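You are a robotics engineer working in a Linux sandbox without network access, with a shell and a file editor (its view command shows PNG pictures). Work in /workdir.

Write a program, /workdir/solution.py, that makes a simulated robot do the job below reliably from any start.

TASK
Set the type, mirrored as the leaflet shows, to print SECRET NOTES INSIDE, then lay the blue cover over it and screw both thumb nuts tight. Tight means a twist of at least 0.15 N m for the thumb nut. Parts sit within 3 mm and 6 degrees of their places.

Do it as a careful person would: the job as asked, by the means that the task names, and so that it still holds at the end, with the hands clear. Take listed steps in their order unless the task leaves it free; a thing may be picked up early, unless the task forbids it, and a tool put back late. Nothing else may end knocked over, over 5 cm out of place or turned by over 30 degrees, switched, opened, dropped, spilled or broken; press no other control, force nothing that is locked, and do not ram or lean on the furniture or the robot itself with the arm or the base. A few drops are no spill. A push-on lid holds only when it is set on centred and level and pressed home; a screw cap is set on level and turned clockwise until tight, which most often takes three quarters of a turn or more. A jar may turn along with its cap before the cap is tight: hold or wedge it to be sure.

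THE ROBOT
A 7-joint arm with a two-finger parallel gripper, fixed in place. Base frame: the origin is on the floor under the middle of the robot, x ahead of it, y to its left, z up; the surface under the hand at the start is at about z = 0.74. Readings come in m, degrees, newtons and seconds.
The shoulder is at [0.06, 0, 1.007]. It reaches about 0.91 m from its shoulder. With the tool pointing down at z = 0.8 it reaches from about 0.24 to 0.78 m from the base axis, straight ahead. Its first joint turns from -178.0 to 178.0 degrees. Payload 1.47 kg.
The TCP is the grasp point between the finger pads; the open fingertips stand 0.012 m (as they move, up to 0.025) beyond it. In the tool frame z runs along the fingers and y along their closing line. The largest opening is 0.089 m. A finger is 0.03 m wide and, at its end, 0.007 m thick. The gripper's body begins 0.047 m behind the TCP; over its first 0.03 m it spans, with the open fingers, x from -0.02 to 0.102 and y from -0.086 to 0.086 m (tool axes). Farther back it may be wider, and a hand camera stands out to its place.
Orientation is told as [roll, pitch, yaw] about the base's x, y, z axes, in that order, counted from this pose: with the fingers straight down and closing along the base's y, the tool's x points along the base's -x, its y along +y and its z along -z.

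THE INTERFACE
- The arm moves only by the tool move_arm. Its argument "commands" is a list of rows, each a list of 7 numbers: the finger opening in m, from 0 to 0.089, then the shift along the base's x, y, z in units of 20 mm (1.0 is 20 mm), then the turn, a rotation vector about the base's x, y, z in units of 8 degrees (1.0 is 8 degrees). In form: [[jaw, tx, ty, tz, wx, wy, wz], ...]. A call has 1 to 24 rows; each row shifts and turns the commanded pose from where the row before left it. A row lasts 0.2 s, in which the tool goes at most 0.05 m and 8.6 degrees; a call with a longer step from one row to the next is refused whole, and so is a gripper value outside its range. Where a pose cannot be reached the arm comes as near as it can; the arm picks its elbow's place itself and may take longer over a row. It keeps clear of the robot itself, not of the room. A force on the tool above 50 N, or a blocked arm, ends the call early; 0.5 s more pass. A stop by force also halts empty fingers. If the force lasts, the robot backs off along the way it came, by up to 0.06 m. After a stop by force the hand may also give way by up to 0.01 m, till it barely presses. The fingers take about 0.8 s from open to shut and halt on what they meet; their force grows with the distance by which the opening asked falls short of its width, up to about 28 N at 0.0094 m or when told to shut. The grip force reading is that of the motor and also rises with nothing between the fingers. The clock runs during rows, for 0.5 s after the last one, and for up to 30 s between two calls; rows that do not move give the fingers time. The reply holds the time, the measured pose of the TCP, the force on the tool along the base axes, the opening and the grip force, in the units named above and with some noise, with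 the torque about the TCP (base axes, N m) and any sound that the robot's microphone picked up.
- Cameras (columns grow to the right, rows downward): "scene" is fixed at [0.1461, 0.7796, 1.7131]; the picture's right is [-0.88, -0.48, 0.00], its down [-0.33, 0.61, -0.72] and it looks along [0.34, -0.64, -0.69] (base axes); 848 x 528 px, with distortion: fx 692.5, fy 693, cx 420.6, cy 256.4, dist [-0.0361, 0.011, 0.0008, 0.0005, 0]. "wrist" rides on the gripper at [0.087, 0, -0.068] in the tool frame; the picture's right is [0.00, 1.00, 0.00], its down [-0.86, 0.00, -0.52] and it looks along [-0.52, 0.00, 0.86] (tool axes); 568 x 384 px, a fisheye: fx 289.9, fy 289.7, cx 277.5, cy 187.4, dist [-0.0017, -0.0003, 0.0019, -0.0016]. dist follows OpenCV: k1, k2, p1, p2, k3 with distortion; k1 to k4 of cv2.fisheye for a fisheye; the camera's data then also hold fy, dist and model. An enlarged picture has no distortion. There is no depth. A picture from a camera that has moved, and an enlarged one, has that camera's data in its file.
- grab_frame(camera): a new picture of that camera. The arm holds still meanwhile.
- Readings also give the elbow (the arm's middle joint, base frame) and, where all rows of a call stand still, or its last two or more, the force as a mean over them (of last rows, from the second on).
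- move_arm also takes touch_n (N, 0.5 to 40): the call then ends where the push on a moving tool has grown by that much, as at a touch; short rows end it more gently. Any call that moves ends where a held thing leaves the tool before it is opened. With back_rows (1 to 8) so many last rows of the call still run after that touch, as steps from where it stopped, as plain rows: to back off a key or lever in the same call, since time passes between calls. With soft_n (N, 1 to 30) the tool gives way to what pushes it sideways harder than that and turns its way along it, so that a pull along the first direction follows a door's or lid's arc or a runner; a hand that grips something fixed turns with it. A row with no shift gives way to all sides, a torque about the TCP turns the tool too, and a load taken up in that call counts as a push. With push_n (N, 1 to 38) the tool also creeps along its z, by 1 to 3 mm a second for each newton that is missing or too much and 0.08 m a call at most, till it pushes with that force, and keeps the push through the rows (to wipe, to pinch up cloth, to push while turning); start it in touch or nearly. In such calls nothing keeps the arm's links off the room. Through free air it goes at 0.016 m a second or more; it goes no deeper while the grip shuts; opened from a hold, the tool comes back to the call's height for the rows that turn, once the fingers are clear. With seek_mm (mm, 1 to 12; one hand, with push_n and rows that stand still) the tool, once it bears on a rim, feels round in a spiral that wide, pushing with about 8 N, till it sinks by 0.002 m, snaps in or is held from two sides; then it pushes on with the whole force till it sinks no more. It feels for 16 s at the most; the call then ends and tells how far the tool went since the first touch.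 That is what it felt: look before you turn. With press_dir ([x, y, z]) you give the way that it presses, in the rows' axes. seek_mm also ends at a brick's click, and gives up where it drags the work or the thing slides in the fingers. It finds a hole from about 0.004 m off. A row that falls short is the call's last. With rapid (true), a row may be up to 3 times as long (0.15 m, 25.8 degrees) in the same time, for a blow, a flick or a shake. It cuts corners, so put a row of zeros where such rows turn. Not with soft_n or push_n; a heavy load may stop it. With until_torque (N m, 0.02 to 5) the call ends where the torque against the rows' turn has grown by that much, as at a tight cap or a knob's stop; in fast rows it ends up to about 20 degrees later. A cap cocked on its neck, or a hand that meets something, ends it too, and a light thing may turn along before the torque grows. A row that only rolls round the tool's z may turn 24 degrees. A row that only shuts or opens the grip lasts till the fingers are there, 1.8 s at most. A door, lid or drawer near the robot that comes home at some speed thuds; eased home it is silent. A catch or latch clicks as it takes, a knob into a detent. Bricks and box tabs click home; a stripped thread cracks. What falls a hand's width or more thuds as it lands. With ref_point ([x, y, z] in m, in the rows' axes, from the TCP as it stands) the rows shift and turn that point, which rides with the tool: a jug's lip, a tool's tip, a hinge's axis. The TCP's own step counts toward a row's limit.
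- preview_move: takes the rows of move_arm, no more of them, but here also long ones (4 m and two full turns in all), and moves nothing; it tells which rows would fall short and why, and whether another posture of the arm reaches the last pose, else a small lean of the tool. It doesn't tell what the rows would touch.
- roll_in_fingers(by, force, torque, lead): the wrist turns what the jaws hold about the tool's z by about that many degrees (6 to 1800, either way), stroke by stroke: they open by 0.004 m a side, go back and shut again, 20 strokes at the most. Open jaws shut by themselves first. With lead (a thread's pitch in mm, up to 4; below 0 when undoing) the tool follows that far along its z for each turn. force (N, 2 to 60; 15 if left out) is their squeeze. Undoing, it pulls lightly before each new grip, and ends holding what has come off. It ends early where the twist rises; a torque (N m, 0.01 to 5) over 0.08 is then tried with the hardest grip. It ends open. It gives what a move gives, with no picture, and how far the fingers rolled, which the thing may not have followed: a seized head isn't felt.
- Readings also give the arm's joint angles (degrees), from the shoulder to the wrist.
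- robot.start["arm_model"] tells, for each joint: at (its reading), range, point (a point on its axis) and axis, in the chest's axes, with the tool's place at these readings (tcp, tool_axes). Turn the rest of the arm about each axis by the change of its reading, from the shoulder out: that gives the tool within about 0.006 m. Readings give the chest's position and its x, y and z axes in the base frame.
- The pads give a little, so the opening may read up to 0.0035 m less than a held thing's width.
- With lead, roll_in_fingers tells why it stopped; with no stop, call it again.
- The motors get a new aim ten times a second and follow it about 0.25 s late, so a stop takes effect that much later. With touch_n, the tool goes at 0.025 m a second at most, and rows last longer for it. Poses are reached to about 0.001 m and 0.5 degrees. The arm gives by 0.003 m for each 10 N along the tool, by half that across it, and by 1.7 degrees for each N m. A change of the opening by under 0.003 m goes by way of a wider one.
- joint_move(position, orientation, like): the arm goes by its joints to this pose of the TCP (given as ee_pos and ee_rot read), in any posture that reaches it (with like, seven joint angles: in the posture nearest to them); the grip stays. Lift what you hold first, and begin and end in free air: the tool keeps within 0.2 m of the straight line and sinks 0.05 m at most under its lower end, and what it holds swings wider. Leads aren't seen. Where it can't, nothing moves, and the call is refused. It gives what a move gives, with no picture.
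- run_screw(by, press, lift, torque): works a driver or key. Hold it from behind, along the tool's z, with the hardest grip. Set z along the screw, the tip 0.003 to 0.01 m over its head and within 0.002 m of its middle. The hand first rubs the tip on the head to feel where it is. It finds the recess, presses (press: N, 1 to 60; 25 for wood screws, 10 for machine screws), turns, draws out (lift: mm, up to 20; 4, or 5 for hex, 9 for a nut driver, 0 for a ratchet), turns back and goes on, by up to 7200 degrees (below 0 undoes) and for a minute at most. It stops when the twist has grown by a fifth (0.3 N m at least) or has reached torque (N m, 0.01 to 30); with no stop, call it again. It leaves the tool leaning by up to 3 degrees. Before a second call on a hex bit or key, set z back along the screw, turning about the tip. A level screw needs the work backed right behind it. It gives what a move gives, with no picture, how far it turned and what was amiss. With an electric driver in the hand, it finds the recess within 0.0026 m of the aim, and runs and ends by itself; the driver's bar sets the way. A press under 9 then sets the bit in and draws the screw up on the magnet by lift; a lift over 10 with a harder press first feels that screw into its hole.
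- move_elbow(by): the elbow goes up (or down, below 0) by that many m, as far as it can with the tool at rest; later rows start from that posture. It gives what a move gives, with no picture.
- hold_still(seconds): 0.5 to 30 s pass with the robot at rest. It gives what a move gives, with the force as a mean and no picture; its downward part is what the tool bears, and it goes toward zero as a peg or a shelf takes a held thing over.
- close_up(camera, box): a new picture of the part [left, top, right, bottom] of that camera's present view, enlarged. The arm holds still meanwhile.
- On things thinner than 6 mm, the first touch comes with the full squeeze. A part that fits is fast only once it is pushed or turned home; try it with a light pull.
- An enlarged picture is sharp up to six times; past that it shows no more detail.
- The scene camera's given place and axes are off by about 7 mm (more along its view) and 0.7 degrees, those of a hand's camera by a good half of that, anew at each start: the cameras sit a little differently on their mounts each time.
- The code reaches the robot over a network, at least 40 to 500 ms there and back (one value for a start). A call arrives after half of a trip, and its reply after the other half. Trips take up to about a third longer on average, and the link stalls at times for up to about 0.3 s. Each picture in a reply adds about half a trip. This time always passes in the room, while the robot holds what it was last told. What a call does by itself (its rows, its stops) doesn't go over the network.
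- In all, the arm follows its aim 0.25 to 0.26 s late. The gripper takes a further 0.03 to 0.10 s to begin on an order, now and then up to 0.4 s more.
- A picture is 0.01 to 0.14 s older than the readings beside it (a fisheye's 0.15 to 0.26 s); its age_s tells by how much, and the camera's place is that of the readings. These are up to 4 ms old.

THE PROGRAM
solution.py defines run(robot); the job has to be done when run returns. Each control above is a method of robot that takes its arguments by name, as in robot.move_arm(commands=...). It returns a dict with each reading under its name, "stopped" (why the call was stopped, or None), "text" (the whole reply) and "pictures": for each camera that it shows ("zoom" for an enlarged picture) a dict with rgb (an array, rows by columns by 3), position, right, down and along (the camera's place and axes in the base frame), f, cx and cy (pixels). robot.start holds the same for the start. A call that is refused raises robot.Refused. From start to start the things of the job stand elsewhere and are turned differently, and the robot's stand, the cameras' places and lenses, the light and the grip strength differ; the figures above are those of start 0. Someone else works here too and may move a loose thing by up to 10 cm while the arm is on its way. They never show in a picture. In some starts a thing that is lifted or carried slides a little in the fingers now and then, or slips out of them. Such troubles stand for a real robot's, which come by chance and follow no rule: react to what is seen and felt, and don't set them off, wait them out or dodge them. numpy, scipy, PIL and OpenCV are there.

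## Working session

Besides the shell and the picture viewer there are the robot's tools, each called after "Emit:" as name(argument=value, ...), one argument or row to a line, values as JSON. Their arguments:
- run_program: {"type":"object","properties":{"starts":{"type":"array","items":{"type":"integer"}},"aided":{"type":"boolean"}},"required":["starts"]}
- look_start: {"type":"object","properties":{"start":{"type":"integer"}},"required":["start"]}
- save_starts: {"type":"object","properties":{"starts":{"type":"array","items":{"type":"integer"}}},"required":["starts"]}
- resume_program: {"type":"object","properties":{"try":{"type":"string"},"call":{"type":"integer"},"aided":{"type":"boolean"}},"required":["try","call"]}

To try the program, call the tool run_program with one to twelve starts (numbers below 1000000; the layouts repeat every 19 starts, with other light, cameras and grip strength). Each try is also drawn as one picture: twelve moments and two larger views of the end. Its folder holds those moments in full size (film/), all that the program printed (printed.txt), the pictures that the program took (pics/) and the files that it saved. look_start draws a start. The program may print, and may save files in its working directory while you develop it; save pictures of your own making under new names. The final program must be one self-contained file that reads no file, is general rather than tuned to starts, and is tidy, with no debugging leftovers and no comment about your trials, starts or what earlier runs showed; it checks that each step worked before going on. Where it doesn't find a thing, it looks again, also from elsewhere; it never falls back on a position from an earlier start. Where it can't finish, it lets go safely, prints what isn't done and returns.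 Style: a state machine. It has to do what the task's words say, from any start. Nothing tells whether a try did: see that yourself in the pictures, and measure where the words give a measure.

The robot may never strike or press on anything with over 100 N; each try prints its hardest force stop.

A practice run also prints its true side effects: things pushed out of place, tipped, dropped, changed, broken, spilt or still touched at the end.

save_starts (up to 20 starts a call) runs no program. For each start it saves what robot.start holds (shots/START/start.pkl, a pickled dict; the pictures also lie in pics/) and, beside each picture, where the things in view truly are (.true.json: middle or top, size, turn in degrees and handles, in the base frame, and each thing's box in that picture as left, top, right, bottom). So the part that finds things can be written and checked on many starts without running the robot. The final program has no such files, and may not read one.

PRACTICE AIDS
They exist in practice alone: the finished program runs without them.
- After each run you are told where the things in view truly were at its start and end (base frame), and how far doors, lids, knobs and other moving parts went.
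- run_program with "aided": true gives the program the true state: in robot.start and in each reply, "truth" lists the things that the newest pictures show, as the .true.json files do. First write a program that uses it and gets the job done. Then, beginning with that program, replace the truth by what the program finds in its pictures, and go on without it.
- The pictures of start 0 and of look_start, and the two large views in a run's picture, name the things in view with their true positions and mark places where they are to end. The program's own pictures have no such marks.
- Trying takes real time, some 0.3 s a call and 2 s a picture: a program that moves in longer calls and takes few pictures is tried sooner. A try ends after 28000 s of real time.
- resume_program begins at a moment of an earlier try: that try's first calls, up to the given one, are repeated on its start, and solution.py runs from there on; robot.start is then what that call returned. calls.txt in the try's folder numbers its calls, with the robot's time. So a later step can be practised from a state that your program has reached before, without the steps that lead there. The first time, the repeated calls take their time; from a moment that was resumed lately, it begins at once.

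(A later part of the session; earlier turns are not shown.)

```bash
cd /workdir && cat src/d_world.py
```

```text
# ---------------------------------------------------------------- what lies where, and how to take it

def solid(box, spacing=0.004):
    return grid(*[np.linspace(low, high, int((high - low) / spacing) + 2) for low, high in zip(*box)])


def slab(half, low, high, spacing=0.005):
    return solid(((-half[0], -half[1], low), (half[0], half[1], high)), spacing)


BLOCK_SOLID = np.r_[solid(FOOT), solid((STEM[0], (*STEM[1][:2], LETTER_HEIGHT)))]
NUT_SOLID = np.concatenate([circle(r, z) for r in (0.007, NUT_RADIUS) for z in (0, 0.006, NUT_HEIGHT)])
PLATE_SOLID = np.concatenate([slab(PLATE_HALF, 0.008, PLATE_TOP), *(
    slab((0.004, 0.004), PLATE_TOP, STUD_TOP) + (x, 0, 0) for x in (STUD_X, -STUD_X))])
COVER_SOLID = np.r_[slab(COVER_BODY, 0, COVER_THICK), slab(COVER_TAB, 0, COVER_THICK)]
REST_SOLID = slab((0.06, 0.065), -0.008, 0)


def tent(leaflet):
    """Points of the leaflet's face and of the back that props it up."""
    face = apply(frame(roll=90 - LEAFLET_LEAN), grid(np.linspace(-LEAFLET_HALF, LEAFLET_HALF, 44),
                                                     np.linspace(0, LEAFLET_SLOPE, 32), [0.0]))
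    return apply(leaflet, np.r_[face, face * [1, -1, 1] + [0, 2 * face[:, 1].max(), 0]])


def gap(hand, opening, points):
    """The least distance between the hand and these points."""
    local = apply(inverse(hand), points)
    local = local[(abs(local[:, :2]) < 0.15).all(1)]
    boxes = hand_boxes(opening)
    outside = np.maximum(boxes[:, :1] - local, local - boxes[:, 1:]).clip(0)
    return np.linalg.norm(outside, axis=-1).min(initial=0.05)


@dataclass
class Grasp:
    """A hand pose, the opening on the way in, the width to expect, and whether the thing can go
    to its place like that or has to be put down and taken anew."""
    hand: np.ndarray
    opening: float
    width: float
    final: bool


def corner_grasp(pose, yaw, pitch, ahead, height, width):
    """The hand, pitched, with its lowest fingertip corner so far past the thing's axis."""
    side = -1 if pitch < 0 else 1
    return (frame(place_of(pose), yaw) @ frame((side * ahead, 0, height), pitch=pitch)
            @ frame((-side * 0.015, 0, fingertip(width))))


PITCHES = (0, 15, -15, 25, 35, 45, 55)


def block_grasps(block):
    """Ways to take a standing block, the better ones first."""
    for skew, lift in itertools.product((0, 15, -15), (0.0, 0.006)):
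        for pitch, quarter in itertools.product(PITCHES, (0, 2, 1, 3)):
            width = 2 * STEM[1][1 - quarter % 2]
            hand = corner_grasp(block.pose, yaw_of(block.pose) + 90 * quarter + skew, pitch,
                                0.011 * (1 - abs(pitch) / 45), lift + (0.0105 if pitch else 0.0126), width)
            right_way = quarter == 0 or quarter == 2 and block.kind in SAME_BOTH_WAYS
            yield Grasp(hand, width + (0.019 if skew else 0.014), width,
                        right_way and not (skew or lift or pitch))


def nut_grasps(nut):
    """Ways to take a nut that lies flat, the better ones first."""
    for pitch, twist in itertools.product(PITCHES, sorted(range(30, 331, 15), key=lambda t: abs(t - 200))):
        width = 2 * NUT_RADIUS
        hand = corner_grasp(nut.pose, azimuth(place_of(nut.pose)) + twist, pitch,
                            0.003 if pitch else 0.015, 0.002, width)
        yield Grasp(hand, 0.04, width, not pitch)


def cover_grasps(cover):
    """Ways to take the cover by a tab, with the camera above it, the better ones first."""
    for pitch, turn in itertools.product((0, 12, -12, 24), (0, 180)):
        tab = cover.pose @ frame(yaw=turn) @ frame((0.094, 0, 0))
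        width = 2 * COVER_TAB[1]
        yield Grasp(corner_grasp(tab, yaw_of(tab), pitch, 0.015, -0.002 - 0.008 * np.sin(np.radians(abs(pitch))), width),
                    0.056, width, True)


class World:
    """What is known of the table."""

    def __init__(self):
        self.table = 0.74
        self.plate = self.rest = None
        self.leaflet = np.zeros((0, 3))
        self.things = []
        self.ground = []
        self.set_cells = []

    def cell(self, index):
        return self.plate @ frame((*CELLS[index][1:], CELL_FLOOR))

    def stud(self, side):
        return self.plate @ frame((side * STUD_X, 0, 0))

    def loose(self, kind):
        return [thing for thing in self.things if thing.kind == kind]

    def forget(self, thing):
        self.things = [other for other in self.things if other is not thing]

    def learn(self, things):
        """Take note of things that were seen; they replace what was thought to be there."""
        for thing in things:
            self.things = [old for old in self.things if apart(old.pose, thing.pose) > 0.016
                           and not old.kind == thing.kind == "cover"] + [thing]
            self.ground.append(place_of(thing.pose)[:2])

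    def obstacles(self, but=None):
        clouds = [self.leaflet, apply(self.plate, PLATE_SOLID)]
        clouds += [apply(self.cell(index), BLOCK_SOLID) for index in self.set_cells]
        shapes = {"nut": NUT_SOLID, "cover": COVER_SOLID}
        clouds += [apply(thing.pose, shapes.get(thing.kind, BLOCK_SOLID))
                   for thing in self.things if thing is not but]
        if self.rest is not None and not (but and but.kind == "cover"):
            clouds.append(apply(self.rest, REST_SOLID))
        return np.concatenate(clouds)

    def has_room(self, hand, opening, obstacles, margin=0.003):
        """Whether the hand can come down to that pose and leave it again."""
        poses = [raised(hand, by) for by in (0, 0.02, APPROACH)]
        return (all(reachable(pose) for pose in poses)
                and all(gap(pose, opening, self.leaflet) > 0.008 for pose in poses)
                and all(gap(pose, opening, obstacles) > margin for pose in poses[:2]))

    def grasp_for(self, thing, margin=0.003):
        obstacles = self.obstacles(but=thing)
        ways = {"nut": nut_grasps, "cover": cover_grasps}.get(thing.kind, block_grasps)
        return next((grasp for grasp in ways(thing)
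                     if self.has_room(grasp.hand, grasp.opening, obstacles, margin)), None)

    def free_places(self, near):
        """Places among the work, where there is table, that have room around them."""
        area = cv2.convexHull(np.float32(self.ground + list(apply(self.plate, PLATE_RIM[::9, 0])[:, :2])) * 1000)
        spots = grid(np.arange(0.36, 0.75, 0.015), np.arange(-0.6, 0.6, 0.015))
        spots = spots[[cv2.pointPolygonTest(area, tuple(spot * 1000), True) > -10 for spot in spots]]
        room = cKDTree(self.obstacles()[:, :2]).query(spots)[0]
        cost = np.linalg.norm(spots - near[:2], axis=1) - 8 * np.minimum(room, 0.055)
        return [np.r_[spot, self.table] for spot in spots[np.argsort(cost)][room[np.argsort(cost)] > 0.025]]

    def parking(self, kind, hold, opening, near):
        """A hand pose that puts the held thing down where it can be taken the right way."""
        obstacles = self.obstacles()
        for spot in self.free_places(near):
            for twist in (180, 225, 135, 270, 90):
                pose = frame(spot, azimuth(spot) + twist)
                hand = pose @ inverse(hold)
                if 50 < twist_of(hand) < 310 and self.has_room(hand, opening, obstacles, 0.008):
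                    again = self.grasp_for(Thing(kind, pose), 0.008)
                    if again and again.final and reachable(shifted(again.hand, 0.03 * spot * [1, 1, 0])):
                        return hand
        return None

    def route(self, start, goal, opening):
        """Hand poses from here to there, above the things and clear of the leaflet."""
        lifted = raised(start, max(0, self.table + CARRY - start[2, 3]))
        hub = np.r_[0.52, np.clip((start[1, 3] + goal[1, 3]) / 2, -0.25, 0.25), max(lifted[2, 3], goal[2, 3])]
        hubs = [frame(hub, azimuth(hub) + twist_of(end), pitch_of(end)) for end in (start, goal)]
        for stops in ([], hubs[:1], hubs[1:], hubs):
            stops = [lifted, *stops, goal]
            poses = [pose for a, b in zip(stops, stops[1:]) for pose in between(a, b)]
            if all(reachable(pose, 0.008, 10) and gap(pose, opening, self.leaflet) > 0.008 for pose in poses[:-1]):
                break
        return (between(start, lifted) if lifted[2, 3] > start[2, 3] + 0.002 else []) + poses
```

```bash
cd /workdir && cat src/e_job.py src/f_rest.py
```

```text
# ---------------------------------------------------------------- the job

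class Stuck(Exception):
    """The job cannot go on."""


class Job:
    """The state machine: each state is a method that returns the next one."""

    def __init__(self, robot):
        self.arm, self.world = Arm(robot), World()
        self.tries = Counter()
        self.far_view = self.target = self.grasp = self.hold = None
        self.type_checked = self.covered = False
        self.tight = []

    def run(self):
        state = self.locate
        try:
            while state:
                log("STATE", state.__name__, round(time.time() - self.t0), self.target and (self.target.kind, place_of(self.target.pose).round(4).tolist(), round(yaw_of(self.target.pose))))  #DBG
                state = state()
        except (Stuck, self.arm.robot.Refused) as reason:
            self.give_up(reason)
    t0 = time.time()  #DBG

    def attempt(self, what, limit):
        """Count a try at the present step; gives how many came before it."""
        key = (what, len(self.world.set_cells), self.covered, len(self.tight))
        self.tries[key] += 1
        if self.tries[key] > limit:
            raise Stuck(f"could not {what}")
        return self.tries[key] - 1

    # -- moving and looking

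    def travel(self, goal, rest=1):
        """Go over the things to a pose; False if the hand didn't get there."""
        arm, world = self.arm, self.world
        opening = max(arm.width, arm.jaw)
        if arm.is_tangled():
            hub = frame((0.46, np.clip(arm.pose[1, 3], -0.2, 0.2), world.table + 0.27), 180)
            arm.follow(world.route(arm.aim, hub, opening))
            arm.jump(hub)
        arm.mind_elbow()
        return arm.follow(world.route(arm.aim, goal, opening), rest)

    def rise(self):
        pose = self.arm.pose
        goal = frame((*pose[:2, 3], max(pose[2, 3], self.world.table + CARRY)), yaw_of(pose), pitch_of(pose))
        return self.arm.go(goal, rest=1)

    def look_down(self, x, y, height=0.33, pitch=25, half=142):
        """A picture of the table around a place, or as near to it as the arm gets."""
        point = np.array([x, y, self.world.table + 0.02])
        pose = camera_over([x + 0.004 * (20 - pitch), y, self.world.table + height], 180, pitch)
        while ((not reachable(pose) or gap(pose, OPEN, self.world.leaflet) < 0.03)
               and np.hypot(*pose[:2, 3]) > 0.35):
            pose = shifted(pose, -0.02 * place_of(pose) * [1, 1, 0])
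        self.travel(pose, rest=2)
        return self.arm.look(point, half)

    def hide_type(self, view):
        for index in self.world.set_cells:
            view.hide(block_corners(self.world.cell(index))[4:] + 0.007 * UP * (np.arange(20) < 4)[:, None])

    def track_plate(self, view):
        """Bring the plate's pose up to date; False if it isn't where it was."""
        self.hide_type(view)
        pose, share, found = fit_edges(view, view.light, self.world.plate, plate_edges, LEVEL,
                                       (0.004, 0.002, 0.0012))
        log("plate", place_of(pose)[:2] * 1000, yaw_of(pose), "share", share, len(found[0]), found[3])  #DBG
        if share > 0.5:
            self.world.plate = pose
        return share > 0.5

    def refind_plate(self):
        """Look for the plate from above, around where it was."""
        world = self.world
        x, y, _ = place_of(world.plate)
        for dx, dy in ((0, 0), (-0.08, 0.1), (-0.08, -0.1)):
            view = self.look_down(x + dx, y + dy, pitch=40, half=190)
            view.hide(world.leaflet)
            pose, _ = find_plate(view, world.table, (x, y), 0.28, yaw_of(world.plate), 50)
            before, world.plate = world.plate, pose
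            if self.track_plate(view):
                return
            world.plate = before
        raise Stuck("the plate is not to be seen")

    def notice(self, view):
        """Note the loose things in a picture."""
        world = self.world
        things = find_blocks(view, world.table) + find_nuts(view, world.table)
        things = [thing for thing in things
                  if (abs(apply(inverse(world.plate), place_of(thing.pose))[:2]) > PLATE_HALF).any()]
        log("seen", [(t.kind, *place_of(t.pose)[:2].round(4).tolist(), round(yaw_of(t.pose), 1), round(float(t.score), 3)) for t in things])  #DBG
        world.learn(things)
        return things

    # -- states: getting to know the table

    def locate(self):
        """Find the leaflet, which is in the way, and the plate."""
        arm, world = self.arm, self.world
        side = (0.05, 0.25, -0.2, 0.05)[self.attempt("find the plate", 4)]
        arm.jump(camera_over([0.52, side, world.table + 0.44], 180, 55))
        picture = arm.look().picture
        rgb = np.float32(picture["rgb"][180:300, 120:450]).reshape(-1, 3) + 1
        arm.white = np.median(rgb / rgb.mean(1, keepdims=True), axis=0)
        self.far_view = View(picture, arm.width, arm.mount, arm.white)
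        leaflet = find_leaflet(self.far_view, world.table)
        if leaflet is None:
            return self.locate
        world.leaflet = tent(leaflet)
        log("leaflet", place_of(leaflet), yaw_of(leaflet), arm.white)  #DBG
        arm.jump(camera_over([0.50, side, world.table + 0.46], 180, 31))
        view = arm.look()
        view.hide(world.leaflet[:len(world.leaflet) // 2])
        world.plate, score = find_plate(view, world.table, (0.56, side), 0.48)
        log("plate found", place_of(world.plate), yaw_of(world.plate), score)  #DBG
        return self.calibrate if score > 0.4 else self.locate

    def calibrate(self):
        """Learn from the plate how the camera sits on the hand, then measure the leaflet anew."""
        arm, world = self.arm, self.world
        middle = apply(world.plate, (0, 0, PLATE_TOP))
        views = []
        for yaw, pitch in ((90, 0), (90, 48), (180, 15), (270, 48), (270, 0)):
            sight = frame(yaw=yaw, pitch=pitch - 25)[:3, 2]
            far, near = (camera_over(middle + reach * sight, yaw, pitch) for reach in (0.25, 0.15))
            arm.jump(far)
            views.append(arm.look(middle, 160))
            if not pitch:
                arm.feel(near, rest=2)
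                views.append(arm.look(middle, 160))
                arm.go(far)
        mount, plate, share = calibrate(views, world.plate, arm.mount)
        if share < 0.4:
            return self.locate
        arm.mount, world.plate, world.table = mount, plate, plate[2, 3]
        self.far_view.set_mount(mount)
        leaflet = find_leaflet(self.far_view, world.table)
        if leaflet is not None:
            world.leaflet = tent(leaflet)
        return self.survey

    def missing(self):
        """What is still needed and not known to lie anywhere."""
        needed = Counter(letter for index, (letter, _, _) in enumerate(CELLS)
                         if index not in self.world.set_cells)
        needed.update(["nut"] * (2 - len(self.tight)) + ["cover"] * (not self.covered))
        return needed - Counter(thing.kind for thing in self.world.things)

    def spot_cover(self, view, middle, half):
        world = self.world
        pose, score = find_cover(view, world.table + COVER_REST, middle, half)
        pose, share, _ = fit_edges(view, view.blue, pose, cover_edges, FREE, (0.005, 0.003, 0.0015), 0.01)
        log("cover", place_of(pose), yaw_of(pose), lean_of(pose), "score", score, share)  #DBG
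        if score < 0.3 or share < 0.5:
            return None
        cover = Thing("cover", pose, share)
        world.learn([cover])
        world.rest = pose if world.rest is None else world.rest
        return cover

    def survey(self):
        """Look the table over, tile by tile, until all that is needed has been seen."""
        world = self.world
        turn = self.attempt("find " + ", ".join(self.missing()), 4) if self.tries["surveyed"] else 0
        self.tries["surveyed"] += 1
        self.arm.jaw = OPEN
        world.things = []
        x, y, _ = place_of(world.plate)
        if not self.covered:
            self.spot_cover(self.look_down(x + 0.08, y, 0.36, 31, 190), (x + 0.08, y), 0.3)
        columns = y + (np.arange(4) - 1.5) * 0.25 if turn % 2 == 0 else y + (np.arange(5) - 2) * 0.25
        rows = ((0.76, 33), (0.57, 22), (0.38, 14)) if turn % 2 == 0 else ((0.82, 40), (0.66, 28), (0.48, 18), (0.32, 10))
        for number, (row, pitch) in enumerate(rows):
            for column in columns[::(-1) ** number]:
                if abs(column) < 0.66 and self.missing():
                    self.notice(self.look_down(row, column, 0.33 - 0.02 * turn, pitch))
        log("missing", dict(self.missing()))  #DBG
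        return self.choose

    # -- states: taking things

    def next_cell(self):
        return min(set(range(len(CELLS))) - set(self.world.set_cells), default=None)

    def choose(self):
        """Pick the thing that comes next, and of several alike the one that is easiest to take."""
        world = self.world
        if self.next_cell() is not None:
            kind = CELLS[self.next_cell()][0]
        elif not self.type_checked:
            return self.check_type
        elif not self.covered:
            kind = "cover"
        elif len(self.tight) < 2:
            kind = "nut"
        else:
            return self.finish
        for margin in (0.003, 0.0005):
            options = [(thing, world.grasp_for(thing, margin)) for thing in world.loose(kind)]
            options = [(thing, grasp) for thing, grasp in options if grasp]
            if options:
                self.target, self.grasp = min(options, key=lambda option: (
                    not option[1].final, apart(option[0].pose, world.plate)))
                self.margin = margin
                return self.fetch
        return self.survey

    def fetch(self):
        """Go above the thing, look at it closely and take it."""
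        arm, world, kind = self.arm, self.world, self.target.kind
        self.attempt("take " + kind, 12)
        arm.jaw = self.grasp.opening
        above = raised(self.grasp.hand, APPROACH)
        self.travel(above, rest=2)
        world.forget(self.target)
        if kind == "cover":
            seen = [self.spot_cover(arm.look(apply(above, (-0.06, 0, -0.085)), 170), place_of(self.target.pose), 0.16)]
        else:
            seen = self.notice(arm.look(place_of(self.target.pose) + 0.015 * UP, 80))
        seen = [thing for thing in seen if thing and thing.kind == kind and apart(thing.pose, self.target.pose) < 0.012]
        if not seen:
            return self.look_around
        self.target, self.grasp = seen[0], world.grasp_for(seen[0], self.margin)
        if not self.grasp:
            return self.choose
        shift, turn = step_from(above, raised(self.grasp.hand, APPROACH))
        if np.linalg.norm(shift) > 0.006 or np.linalg.norm(turn) > 6:
            return self.fetch
        log("grasp", place_of(self.grasp.hand), yaw_of(self.grasp.hand), pitch_of(self.grasp.hand), self.grasp.final)  #DBG
        if not arm.feel(raised(self.grasp.hand, 0.002)):
            self.rise()
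            return self.look_around
        arm.settle(self.grasp.hand, 0.0005 if kind in ("nut", "cover") else 0.0012, 3)
        hold = inverse(arm.pose) @ self.target.pose
        width = arm.grip(0.0)
        if not -0.004 < width - self.grasp.width < (0.002 if self.grasp.final else 0.007):
            arm.grip(self.grasp.opening)
            self.rise()
            return self.look_around
        self.hold = frame((hold[0, 3], 0, hold[2, 3]), pitch=-pitch_of(arm.pose)) @ frame(yaw=round(yaw_of(hold) / 90) * 90)
        if kind == "nut" or self.grasp.final:
            self.hold = frame((hold[0, 3], 0, hold[2, 3]), pitch=-pitch_of(arm.pose))
        world.forget(self.target)
        if not self.grasp.final:
            return self.park
        return {"cover": self.lay_cover, "nut": self.start_nut}.get(kind, self.set_block)

    def holding(self):
        return self.arm.width > self.grasp.width - 0.006

    def look_around(self):
        """The thing isn't as it was: look for it from higher up."""
        self.arm.jaw = OPEN
        x, y, _ = place_of(self.target.pose)
        view = self.look_down(x, y)
        if self.target.kind == "cover":
            self.spot_cover(self.arm.look((x, y, self.world.table), 190), (x, y), 0.3)
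        self.notice(view)
        return self.choose

    def dropped(self):
        """The thing has left the fingers: look for it below."""
        log("DROPPED", self.target.kind)  #DBG
        self.target = Thing(self.target.kind, self.arm.pose)
        self.hold = None
        self.rise()
        return self.look_around

    def park(self):
        """Put the held thing down where it can be taken the right way."""
        arm, world, kind = self.arm, self.world, self.target.kind
        self.attempt("put down " + kind, 8)
        hand = world.parking(kind, self.hold, self.grasp.opening, place_of(world.plate) * 0.3 + place_of(arm.pose) * 0.7)
        if hand is None:
            raise Stuck("there is no free place on the table")
        self.travel(raised(hand, APPROACH), rest=0)
        if self.holding():
            arm.feel(raised(hand, -0.006), 3.0, 0.004)
        if not self.holding():
            return self.dropped
        self.target = Thing(kind, frame((*place_of(hand @ self.hold)[:2], world.table), yaw_of(hand @ self.hold)))
        if arm.pose[2, 3] > hand[2, 3] + 0.012:
            world.things.append(Thing("something", self.target.pose))
            self.rise()
            return self.park
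        arm.grip(self.grasp.opening)
        self.hold = None
        world.learn([self.target])
        self.rise()
        return self.choose

    # -- states: the type

    def set_block(self):
        """Stand the held block in its cell."""
        arm, world, index = self.arm, self.world, self.next_cell()
        if self.attempt("set " + self.target.kind, 12) % 4 == 3:
            return self.park
        hover = world.cell(index) @ frame((-0.005, 0, 0.019)) @ inverse(self.hold)
        if arm.pose[2, 3] > hover[2, 3] + 0.01 or apart(arm.pose, hover) > 0.015:
            self.travel(raised(hover, 0.035), rest=0)
        clear = self.holding() and arm.feel(hover, 4.0, rest=1)
        if not self.holding():
            return self.dropped
        if not clear:
            self.rise()
            self.refind_plate()
            return self.set_block
        view = arm.look(apply(arm.pose @ self.hold, (-0.018, 0, 0)), 90)
        hold = fit_held_block(view, self.target.kind, self.hold)
        if hold is None or abs(pitch_of(hold)) > 20:
            return self.park
        self.hold = hold
        view.hide(block_corners(arm.pose @ hold))
        if not self.track_plate(view):
            self.rise()
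            self.refind_plate()
            return self.set_block
        seated = world.cell(index) @ inverse(hold)
        if not self.insert(seated):
            return self.set_block if self.holding() else self.dropped
        arm.grip(self.grasp.width + 0.006)
        self.rise()
        return self.check_block

    def insert(self, seated):
        """Lower the block to the floor of its cell, feeling for the cell if it meets the rim."""
        arm = self.arm
        ready = raised(seated, PLATE_TOP - CELL_FLOOR + 0.002)
        arm.feel(ready, 4.0)
        arm.settle(ready)
        log("aim error", (place_of(arm.pose) - place_of(ready)) * 1000)  #DBG
        drop = seated[2, 3] - 0.003 - arm.pose[2, 3]
        arm.send([(drop / 5 * UP, np.zeros(3))] * 5, touch_n=3.0)
        log("insert", (place_of(arm.pose) - place_of(seated)) * 1000)  #DBG
        if self.holding() and arm.pose[2, 3] > seated[2, 3] + 0.0015:
            arm.send([STILL] * 3, push_n=8.0, seek_mm=3.0, press_dir=[0.0, 0.0, -1.0])
            log("seek", (place_of(arm.pose) - place_of(seated)) * 1000)  #DBG
        if self.holding() and arm.pose[2, 3] < seated[2, 3] + 0.0015:
            return True
        arm.send([(0.007 * UP, np.zeros(3))] * 2)
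        return False

    def stands_in_cell(self, view, index):
        cell = self.world.cell(index)
        pose, likeness = fit_letter(view, CELLS[index][0], cell)
        log("in cell", index, CELLS[index][0], apply(inverse(cell), place_of(pose))[:2] * 1000, wrap(yaw_of(pose) - yaw_of(cell)), likeness)  #DBG
        return likeness > 0.85 and apart(pose, cell) < 0.0016 and abs(wrap(yaw_of(pose) - yaw_of(cell))) < 4

    def check_block(self):
        """See that the block stands in its cell."""
        index = self.next_cell()
        self.hold = None
        view = self.arm.look(apply(self.world.cell(index), (-0.015, 0, 0.01)), 100)
        self.world.set_cells.append(index)
        self.track_plate(view)
        if self.stands_in_cell(view, index):
            return self.choose
        self.world.set_cells.remove(index)
        raise Stuck("a block does not stand in its cell")

    def check_type(self):
        """Read the whole type once more before it is covered."""
        self.arm.jaw = OPEN
        x, y, _ = place_of(self.world.plate)
        view = self.look_down(x, y, 0.24, 25, 110)
        if not self.track_plate(view):
            self.refind_plate()
            self.attempt("read the type", 3)
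            return self.check_type
        if not all([self.stands_in_cell(view, index) for index in range(len(CELLS))]):
            raise Stuck("the type is not right")
        self.type_checked = True
        return self.choose

    def lay_cover(self):
        raise Stuck("todo")

    def start_nut(self):
        raise Stuck("todo")

    def finish(self):
        return None

    def give_up(self, reason):
        print("Stopped:", reason)


def run(robot):
    _LOG.append(open('log.txt', 'w'))  #DBG
    Job(robot).run()
```

View /workdir/start0/pics/000_scene.png

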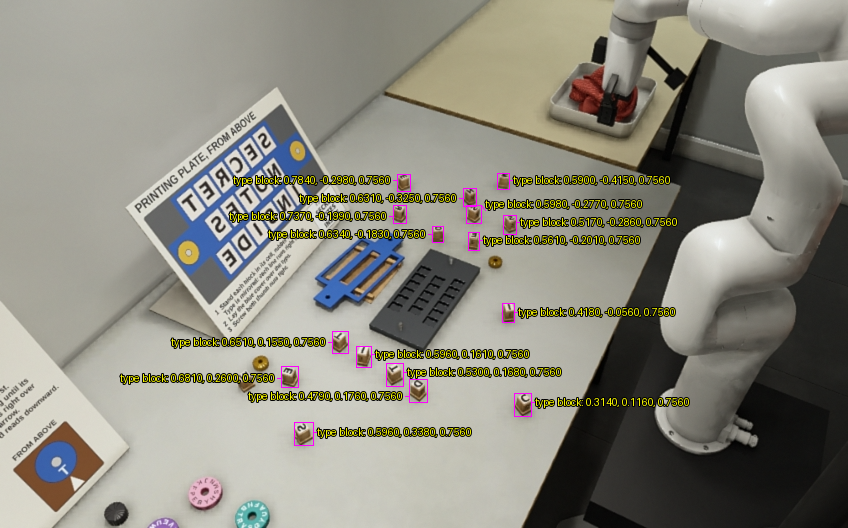

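```bash
cd /workdir && ls runs | tail -30; cat dev/off.py dev/pairs.py dev/lg.sh dev/mont.py; cat dev/x2.py; nproc
```

```text
002_start1
003_start0
004_start0
005_start0
006_start0
007_start0
008_start0
008_start1
008_start2
008_start3
008_start4
008_start5
008_start6
008_start7
008_start8
008_start9
009_start0
010_start0
011_start0
011_start1
011_start2
012_start2
013_start3
014_start0
014_start1
014_start2
014_start3
014_start6
import sys,json,glob,time,os; import numpy as np, cv2
import types
S=types.ModuleType('S'); sys.modules['S']=S
exec(''.join(open(f).read() for f in sorted(glob.glob('/workdir/src/[a-z]_*.py'))),S.__dict__)
globals().update({k:v for k,v in S.__dict__.items() if not k.startswith('__')})
def pic(path):
    d=json.load(open(path[:-4]+'.json')); d['rgb']=cv2.imread(path)[:,:,::-1].copy(); return d
def view(path,opening=0.089,mount=np.zeros(6),white=np.ones(3,np.float32)):
    return View(pic(path),opening,np.asarray(mount),np.asarray(white,np.float32))
def white_of(path):
    rgb=pic(path)['rgb'][60:230,120:450].reshape(-1,3).astype(np.float32); w=np.median(rgb/(rgb.mean(1,keepdims=True)+1e-3),0); return w
def draw(v,pts,img=None,col=(255,0,255)):
    img=v.picture['rgb'].copy() if img is None else img
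    for p in v.project(pts):
        if np.all(np.abs(p)<1e4): cv2.circle(img,(int(round(p[0]*8)),int(round(p[1]*8))),8,col,-1,cv2.LINE_AA,3)
    return img
def sheet(ims,cols,out='dev/m.png',scale=1.0):
    h=max(i.shape[0] for i in ims); w=max(i.shape[1] for i in ims)
    ims=[np.pad(i,((0,h-i.shape[0]),(0,w-i.shape[1]),(0,0))) for i in ims]
    while len(ims)%cols: ims.append(ims[0]*0)
    m=np.vstack([np.hstack(ims[k:k+cols]) for k in range(0,len(ims),cols)])
    if scale!=1: m=cv2.resize(m,None,fx=scale,fy=scale,interpolation=cv2.INTER_AREA)
    cv2.imwrite(out,m[:,:,::-1])
import re,glob,sys
def pairs(run):
    """picture files with the state they were taken in, the opening and the log lines that follow"""
    L=open(f'/workdir/runs/{run}/log.txt').read().replace('np.float64','').split('\n')
    F=sorted(f for f in glob.glob(f'/workdir/runs/{run}/pics/*.png') if '/000_' not in f); out=[]; st=''
    for i,l in enumerate(L):
        if l.startswith('STATE'): st=l
        if ' picture o' in l: out.append((F[len(out)],st,float(l.split()[-1]),L[i+1:i+3]))
    return out
def cal(run):
    import numpy as np
    t=open(f'/workdir/runs/{run}/log.txt').read()
    m=np.array(eval(re.findall(r'calibration (\[[^]]*\])',t)[-1]))[:6]/1000
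    w=eval(re.findall(r'leaflet \[[^]]*\] \S+ (\[[^]]*\])',t)[-1]); return m,w
if __name__=='__main__':
    for p in pairs(sys.argv[1]):
        if sys.argv[2] in p[1]: print(p[0].split('/')[-1],p[1][6:30],p[3][0][:90])
#!/bin/bash
# condensed log: dev/lg.sh run  [from-line]
sed 's/np.float64//g; s/np.int64//g' runs/$1/log.txt | grep -v '^   #' | grep -v '^seen' | awk '{printf "%s | ", $0} /^STATE choose/{printf "\n"} END{print ""}' | sed 's/STATE //g' | cut -c1-${2:-900}
import sys
from PIL import Image, ImageDraw
def mont(files,out,cols=3,scale=1.0):
    ims=[Image.open(f).convert('RGB') for f in files]
    ims=[i.resize((int(i.width*scale),int(i.height*scale)),Image.LANCZOS) if scale!=1 else i for i in ims]
    w=max(i.width for i in ims);h=max(i.height for i in ims)
    rows=(len(ims)+cols-1)//cols
    W=Image.new('RGB',(w*cols,h*rows))
    d=ImageDraw.Draw(W)
    for k,i in enumerate(ims):
        W.paste(i,((k%cols)*w,(k//cols)*h)); d.text(((k%cols)*w+3,(k//cols)*h+3),files[k].split('/')[-1],fill=(255,0,255))
    W.save(out)
if __name__=='__main__':
    mont(sys.argv[4:],sys.argv[1],int(sys.argv[2]),float(sys.argv[3]))

Job.survey = lambda self: None
2
```

```bash
cd /workdir && python3 dev/pairs.py 011_start2 _block | head -40; ls runs/012_start2 runs/013_start3; dev/lg.sh 011_start2 700 | tail -12
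```

```text
069_zoom.png set_block 122 ('S', [0.5 held [0.87, 0.94, 0.0, 0.0] [0.89, 0.084, 0.145] [-0.26, 0.97, 0.93, 0.3] [0.892, 0.187, 0
079_zoom.png check_block 147 ('S', [0 plate [521.1396, 78.9365] -89.9726 share 0.6883 77 77
088_zoom.png set_block 157 ('E', [0.7 held [-0.75, 0.82, 0.0, 0.0] [0.795, 0.265, 0.061] [0.58, 0.81, -1.34, 0.85] [0.844, 0.268
100_zoom.png check_block 183 ('E', [0 plate [520.1788, 76.0107] -90.5736 share 0.6389 72 72
109_zoom.png set_block 193 ('C', [0.3 held [-1.58, 1.04, 0.0, 0.0] [0.886, 0.211, 0.129] [-0.8, 1.03, -0.82, 0.17] [0.916, 0.22,
117_zoom.png check_block 213 ('C', [0 plate [519.3874, 76.2277] -90.6409 share 0.8052 76 77
127_zoom.png set_block 224 ('R', [0.3 held [2.4, 0.78, 0.0, 0.0] [0.781, 0.073, 0.133] [3.87, 0.73, -2.06, 1.42] [0.802, 0.201, 
138_zoom.png check_block 246 ('R', [0 plate [519.0504, 76.3299] -90.6064 share 0.7353 62 68
148_zoom.png set_block 256 ('E', [0.3 held [1.28, 0.87, 0.0, 0.0] [0.792, 0.206, 0.135] [2.49, 0.86, -1.33, 0.59] [0.825, 0.216,
162_zoom.png set_block 278 ('E', [0.4 held [0.7, 0.99, 0.0, 0.0] [0.729, 0.199, 0.102] [5.59, 0.29, 5.82, 17.17] [1.0, 0.032, 0.
176_zoom.png set_block 305 ('E', [0.4 held [1.47, 0.86, 0.0, 0.0] [0.786, 0.191, 0.12] [6.11, 0.29, 6.54, 13.42] [1.0, 0.044, 0.
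200_zoom.png set_block 346 ('E', [0.4 held [0.94, 0.68, 0.0, 0.0] [0.806, 0.172, 0.125] [0.92, 0.67, 0.03, 0.23] [0.811, 0.181, 
212_zoom.png check_block 371 ('E', [0 plate [516.4715, 73.5046] -90.3012 share 0.6444 45 45
222_zoom.png set_block 380 ('T', [0.4 held [0.51, 0.76, 0.0, 0.0] [0.793, 0.194, 0.119] [2.48, 0.93, -2.08, 0.85] [0.874, 0.192,
232_zoom.png check_block 400 ('T', [0 plate [515.1371, 73.666] -90.9669 share 0.5833 34 36
242_zoom.png set_block 409 ('N', [0.3 held [1.76, 0.95, 0.0, 0.0] [0.795, 0.128, 0.088] [7.2, 2.3, 4.83, 10.09] [1.0, 0.048, 0.0
255_zoom.png set_block 430 ('N', [0.4 held [0.76, 0.89, 0.0, 0.0] [0.804, 0.162, 0.106] [0.68, 0.89, 0.04, 0.16] [0.807, 0.17, 0
266_zoom.png check_block 446 ('N', [0 plate [515.3217, 73.7376] -90.2882 share 0.9808 102 104
279_zoom.png set_block 458 ('O', [0.6 held [-0.9, 0.72, 0.0, 0.0] [0.798, 0.192, 0.101] [0.81, 0.7, -1.86, 0.57] [0.849, 0.194, 
292_zoom.png set_block 479 ('O', [0.4 held [0.7, 0.8, 0.0, 0.0] [0.847, 0.172, 0.097] [0.97, 0.82, -0.33, 0.33] [0.856, 0.179, 0
302_zoom.png check_block 493 ('O', [0 plate [515.4528, 73.6369] -90.3653 share 0.9135 104 104
311_zoom.png set_block 501 ('T', [0.5 held [-1.35, 0.72, 0.0, 0.0] [0.841, 0.186, 0.113] [0.4, 0.9, -1.89, 0.78] [0.883, 0.184, 
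321_zoom.png check_block 515 ('T', [0 plate [515.32, 73.9366] -90.3501 share 0.9889 90 90
341_zoom.png set_block 538 ('E', [0.7 held [1.09, 0.81, 0.0, 0.0] [0.797, 0.161, 0.12] [10.02, -0.38, 5.86, 10.84] [1.0, 0.002, 
353_zoom.png set_block 564 ('E', [0.4 held [0.83, 0.85, 0.0, 0.0] [0.79, 0.182, 0.097] [0.57, 0.85, 0.34, 0.17] [0.808, 0.189, 0
367_zoom.png set_block 583 ('E', [0.4 held [0.65, 0.86, 0.0, 0.0] [0.827, 0.176, 0.116] [0.54, 0.86, 0.11, 0.14] [0.828, 0.184, 
377_zoom.png check_block 605 ('E', [0 plate [515.5776, 73.5385] -90.3725 share 0.9342 76 76
397_zoom.png set_block 645 ('S', [0.4 held [-0.09, 0.94, 0.0, 0.0] [0.83, 0.175, 0.11] [0.21, 0.97, -0.32, 0.39] [0.842, 0.181, 
400_zoom.png set_block 645 ('S', [0.4 plate [516.1867, 74.4998] -90.2865 share 0.9722 70 72
403_zoom.png set_block 663 ('S', [0.4 held [0.55, 0.03, 0.0, 0.0] [0.862, 0.155, 0.123] [0.37, 0.04, 0.13, 0.29] [0.87, 0.18, 0.
406_zoom.png set_block 663 ('S', [0.4 plate [516.2238, 74.5041] -90.2764 share 1.0 66 66
409_zoom.png set_block 683 ('S', [0.4 held [-0.78, 0.13, 0.0, 0.0] [0.793, 0.171, 0.116] [0.95, 0.18, -1.85, 0.76] [0.826, 0.176
433_zoom.png set_block 726 ('S', [0.4 held [-0.04, 0.87, 0.0, 0.0] [0.881, 0.175, 0.121] [0.24, 0.89, -0.27, 0.29] [0.889, 0.18,
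437_zoom.png set_block 726 ('S', [0.4 plate [509.1671, 74.3319] -90.2773 share 0.6769 44 65
440_zoom.png set_block 742 ('S', [0.4 held [-0.29, -0.12, 0.0, 0.0] [0.848, 0.174, 0.13] [-0.29, -0.11, 0.01, 0.09] [0.849, 0.17
443_zoom.png set_block 742 ('S', [0.4 plate [516.0847, 74.4676] -90.3066 share 0.92 69 75
446_zoom.png set_block 759 ('S', [0.4 held [0.66, -0.07, 0.0, 0.0] [0.762, 0.181, 0.103] [2.52, -0.13, -1.99, 0.87] [0.833, 0.18
449_zoom.png set_block 759 ('S', [0.4 plate [516.2149, 74.3574] -90.289 share 1.0 66 66
462_zoom.png set_block 787 ('S', [0.4 held [0.39, 0.95, 0.0, 0.0] [0.859, 0.172, 0.077] [1.01, 0.96, -0.57, 0.58] [0.89, 0.18, 0
465_zoom.png set_block 787 ('S', [0.4 plate [516.0264, 74.549] -90.2943 share 1.0 68 68
runs/012_start2:
calls.txt
film
film.png
log.txt
pics
printed.txt
solution.py

runs/013_start3:
calls.txt
film
film.png
log.txt
pics
printed.txt
solution.py
fetch 495 ('T', [0.511, 0.2823, 0.7399], -49) | grasp [0.5087, 0.2854, 0.7779] -49.1156 -0.0 True | set_block 501 ('T', [0.5113, 0.2823, 0.7399], -49) | held [-1.35, 0.72, 0.0, 0.0] [0.841, 0.186, 0.113] [0.4, 0.9, -1.89, 0.78] [0.883, 0.184, 0.109] | plate [515.1225, 73.5083] -90.3025 share 0.871 28 31 | aim error [0.8831, -0.2379, -0.121] | insert [1.0831, -0.0379, 6.879] | seek [0.1831, 1.0621, -0.021] | check_block 515 ('T', [0.5113, 0.2823, 0.7399], -49) | plate [515.32, 73.9366] -90.3501 share 0.9889 90 90 | in cell 8 T [-0.8576, -0.1299] -0.3346 0.9329 | choose 517 ('T', [0.5113, 0.2823, 0.7399], -49) | 
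fetch 517 ('E', [0.7461, 0.0412, 0.7399], 71) | grasp [0.7466, 0.0411, 0.7788] 160.8971 15.0 False | park 525 ('E', [0.7461, 0.0413, 0.7399], 71) | choose 531 ('E', [0.735, -0.045, 0.7399], 131) | 
fetch 531 ('E', [0.735, -0.045, 0.7399], 131) | grasp [0.7399, -0.0509, 0.7779] 131.1019 -0.0 True | set_block 538 ('E', [0.7372, -0.0479, 0.7399], 131) | held [1.09, 0.81, 0.0, 0.0] [0.797, 0.161, 0.12] [10.02, -0.38, 5.86, 10.84] [1.0, 0.002, 0.232] | park 548 ('E', [0.7372, -0.0479, 0.7399], 131) | choose 559 ('E', [0.405, 0.105, 0.7399], -163) | 
fetch 559 ('E', [0.405, 0.105, 0.7399], -163) | grasp [0.4092, 0.1068, 0.7779] -163.2331 -0.0 True | set_block 564 ('E', [0.4054, 0.1056, 0.7399], -163) | held [0.83, 0.85, 0.0, 0.0] [0.79, 0.182, 0.097] [0.57, 0.85, 0.34, 0.17] [0.808, 0.189, 0.122] | park 570 ('E', [0.4054, 0.1056, 0.7399], -163) | choose 577 ('E', [0.405, 0.105, 0.7399], -163) | 
fetch 577 ('E', [0.405, 0.105, 0.7399], -163) | grasp [0.4094, 0.1066, 0.7779] -162.8966 -0.0 True | set_block 583 ('E', [0.4056, 0.1055, 0.7399], -163) | held [0.65, 0.86, 0.0, 0.0] [0.827, 0.176, 0.116] [0.54, 0.86, 0.11, 0.14] [0.828, 0.184, 0.125] | plate [515.4843, 73.3725] -90.3216 share 0.875 23 24 | aim error [0.0261, 0.0133, 0.6976] | insert [0.3261, 0.2133, 6.8976] | seek [-0.0739, 0.6133, 0.0976] | check_block 605 ('E', [0.4056, 0.1055, 0.7399], -163) | plate [515.5776, 73.5385] -90.3725 share 0.9342 76 76 | in cell 9 E [-0.5103, -0.1893] 0.2853 0.9311 | choose 607 ('E', [0.4056, 0.1055, 0.7399], -163) | 
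fetch 607 ('S', [0.4361, -0.2571, 0.7399], -32) | grasp [0.4396, -0.2591, 0.7779] 146.9146 -0.0 False | park 620 ('S', [0.4362, -0.2569, 0.7399], -33) | choose 632 ('S', [0.465, -0.165, 0.7399], -112) | 
fetch 633 ('S', [0.465, -0.165, 0.7399], -112) | grasp [0.4689, -0.1627, 0.7779] -111.9033 -0.0 True | set_block 645 ('S', [0.4674, -0.1664, 0.7399], -112) | held [-0.09, 0.94, 0.0, 0.0] [0.83, 0.175, 0.11] [0.21, 0.97, -0.32, 0.39] [0.842, 0.181, 0.12] | plate [515.5776, 73.5385] -90.3725 share 0.0 6 6 | plate [516.1867, 74.4998] -90.2865 share 0.9722 70 72 | set_block 663 ('S', [0.4674, -0.1664, 0.7399], -112) | held [0.55, 0.03, 0.0, 0.0] [0.862, 0.155, 0.123] [0.37, 0.04, 0.13, 0.29] [0.87, 0.18, 0.132] | plate [516.1867, 74.4998] -90.2865 share 0.0 5 5 | plate [516.2238, 74.5041] -90.2764 share 1.0 66 66 | set_block 683 ('S', [0.4674, -0.1664, 0.7399], -112) | held [-0.78, 0.13, 0.0, 0.
fetch 703 ('S', [0.405, 0.105, 0.7399], -163) | grasp [0.4099, 0.1065, 0.7779] -162.9235 -0.0 True | set_block 711 ('S', [0.4061, 0.1053, 0.7399], -163) | park 711 ('S', [0.4061, 0.1053, 0.7399], -163) | choose 719 ('S', [0.405, 0.09, 0.7399], -165) | 
fetch 719 ('S', [0.405, 0.09, 0.7399], -165) | grasp [0.41, 0.0923, 0.7779] -165.4318 -0.0 True | set_block 726 ('S', [0.4061, 0.0913, 0.7399], -165) | held [-0.04, 0.87, 0.0, 0.0] [0.881, 0.175, 0.121] [0.24, 0.89, -0.27, 0.29] [0.889, 0.18, 0.135] | plate [516.2238, 74.5041] -90.2764 share 0.0 7 7 | plate [509.1671, 74.3319] -90.2773 share 0.6769 44 65 | set_block 742 ('S', [0.4061, 0.0913, 0.7399], -165) | held [-0.29, -0.12, 0.0, 0.0] [0.848, 0.174, 0.13] [-0.29, -0.11, 0.01, 0.09] [0.849, 0.177, 0.133] | plate [509.1671, 74.3319] -90.2773 share 0.0 6 7 | plate [516.0847, 74.4676] -90.3066 share 0.92 69 75 | set_block 759 ('S', [0.4061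, 0.0913, 0.7399], -165) | held [0.66, -0.07, 0.0, 0.
fetch 781 ('S', [0.405, 0.075, 0.7399], -168) | grasp [0.4089, 0.0767, 0.7779] -167.399 -0.0 True | set_block 787 ('S', [0.405, 0.0758, 0.7399], -167) | held [0.39, 0.95, 0.0, 0.0] [0.859, 0.172, 0.077] [1.01, 0.96, -0.57, 0.58] [0.89, 0.18, 0.123] | plate [516.2149, 74.3574] -90.289 share 0.0 6 6 | plate [516.0264, 74.549] -90.2943 share 1.0 68 68 | set_block 801 ('S', [0.405, 0.0758, 0.7399], -167) | held [-0.11, -0.55, 0.0, 0.0] [0.758, 0.175, 0.139] [0.91, -0.61, -1.12, 0.3] [0.81, 0.177, 0.139] | park 809 ('S', [0.405, 0.0758, 0.7399], -167) | choose 820 ('S', [0.405, 0.12, 0.7399], -161) | 
fetch 821 ('S', [0.405, 0.12, 0.7399], -161) | grasp [0.4095, 0.1229, 0.7779] -160.5947 -0.0 True | set_block 830 ('S', [0.4057, 0.1216, 0.7399], -161) | held [0.27, 0.83, 0.0, 0.0] [0.822, 0.173, 0.09] [1.1, 0.86, -0.82, 0.61] [0.86, 0.179, 0.126] | plate [516.0264, 74.549] -90.2943 share 0.0 7 7 | plate [509.252, 74.1705] -90.2916 share 0.6769 45 65 | set_block 854 ('S', [0.4057, 0.1216, 0.7399], -161) | park 854 ('S', [0.4057, 0.1216, 0.7399], -161) | choose 867 ('S', [0.39, 0.075, 0.7399], -167) | 
fetch 867 ('S', [0.39, 0.075, 0.7399], -167) | grasp [0.3928, 0.0748, 0.7779] -166.7257 -0.0 True | set_block 877 ('S', [0.3889, 0.0739, 0.7399], -167) | 
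```

```bash
cd /workdir && P=runs/011_start2/pics; python3 dev/mont.py dev/m.png 3 0.7 $P/222_zoom.png $P/232_zoom.png $P/367_zoom.png $P/377_zoom.png $P/397_zoom.png $P/400_zoom.png; python3 -c "
import cv2;print(cv2.imread('$P/222_zoom.png').shape)"
```

```text
(568, 568, 3)
```

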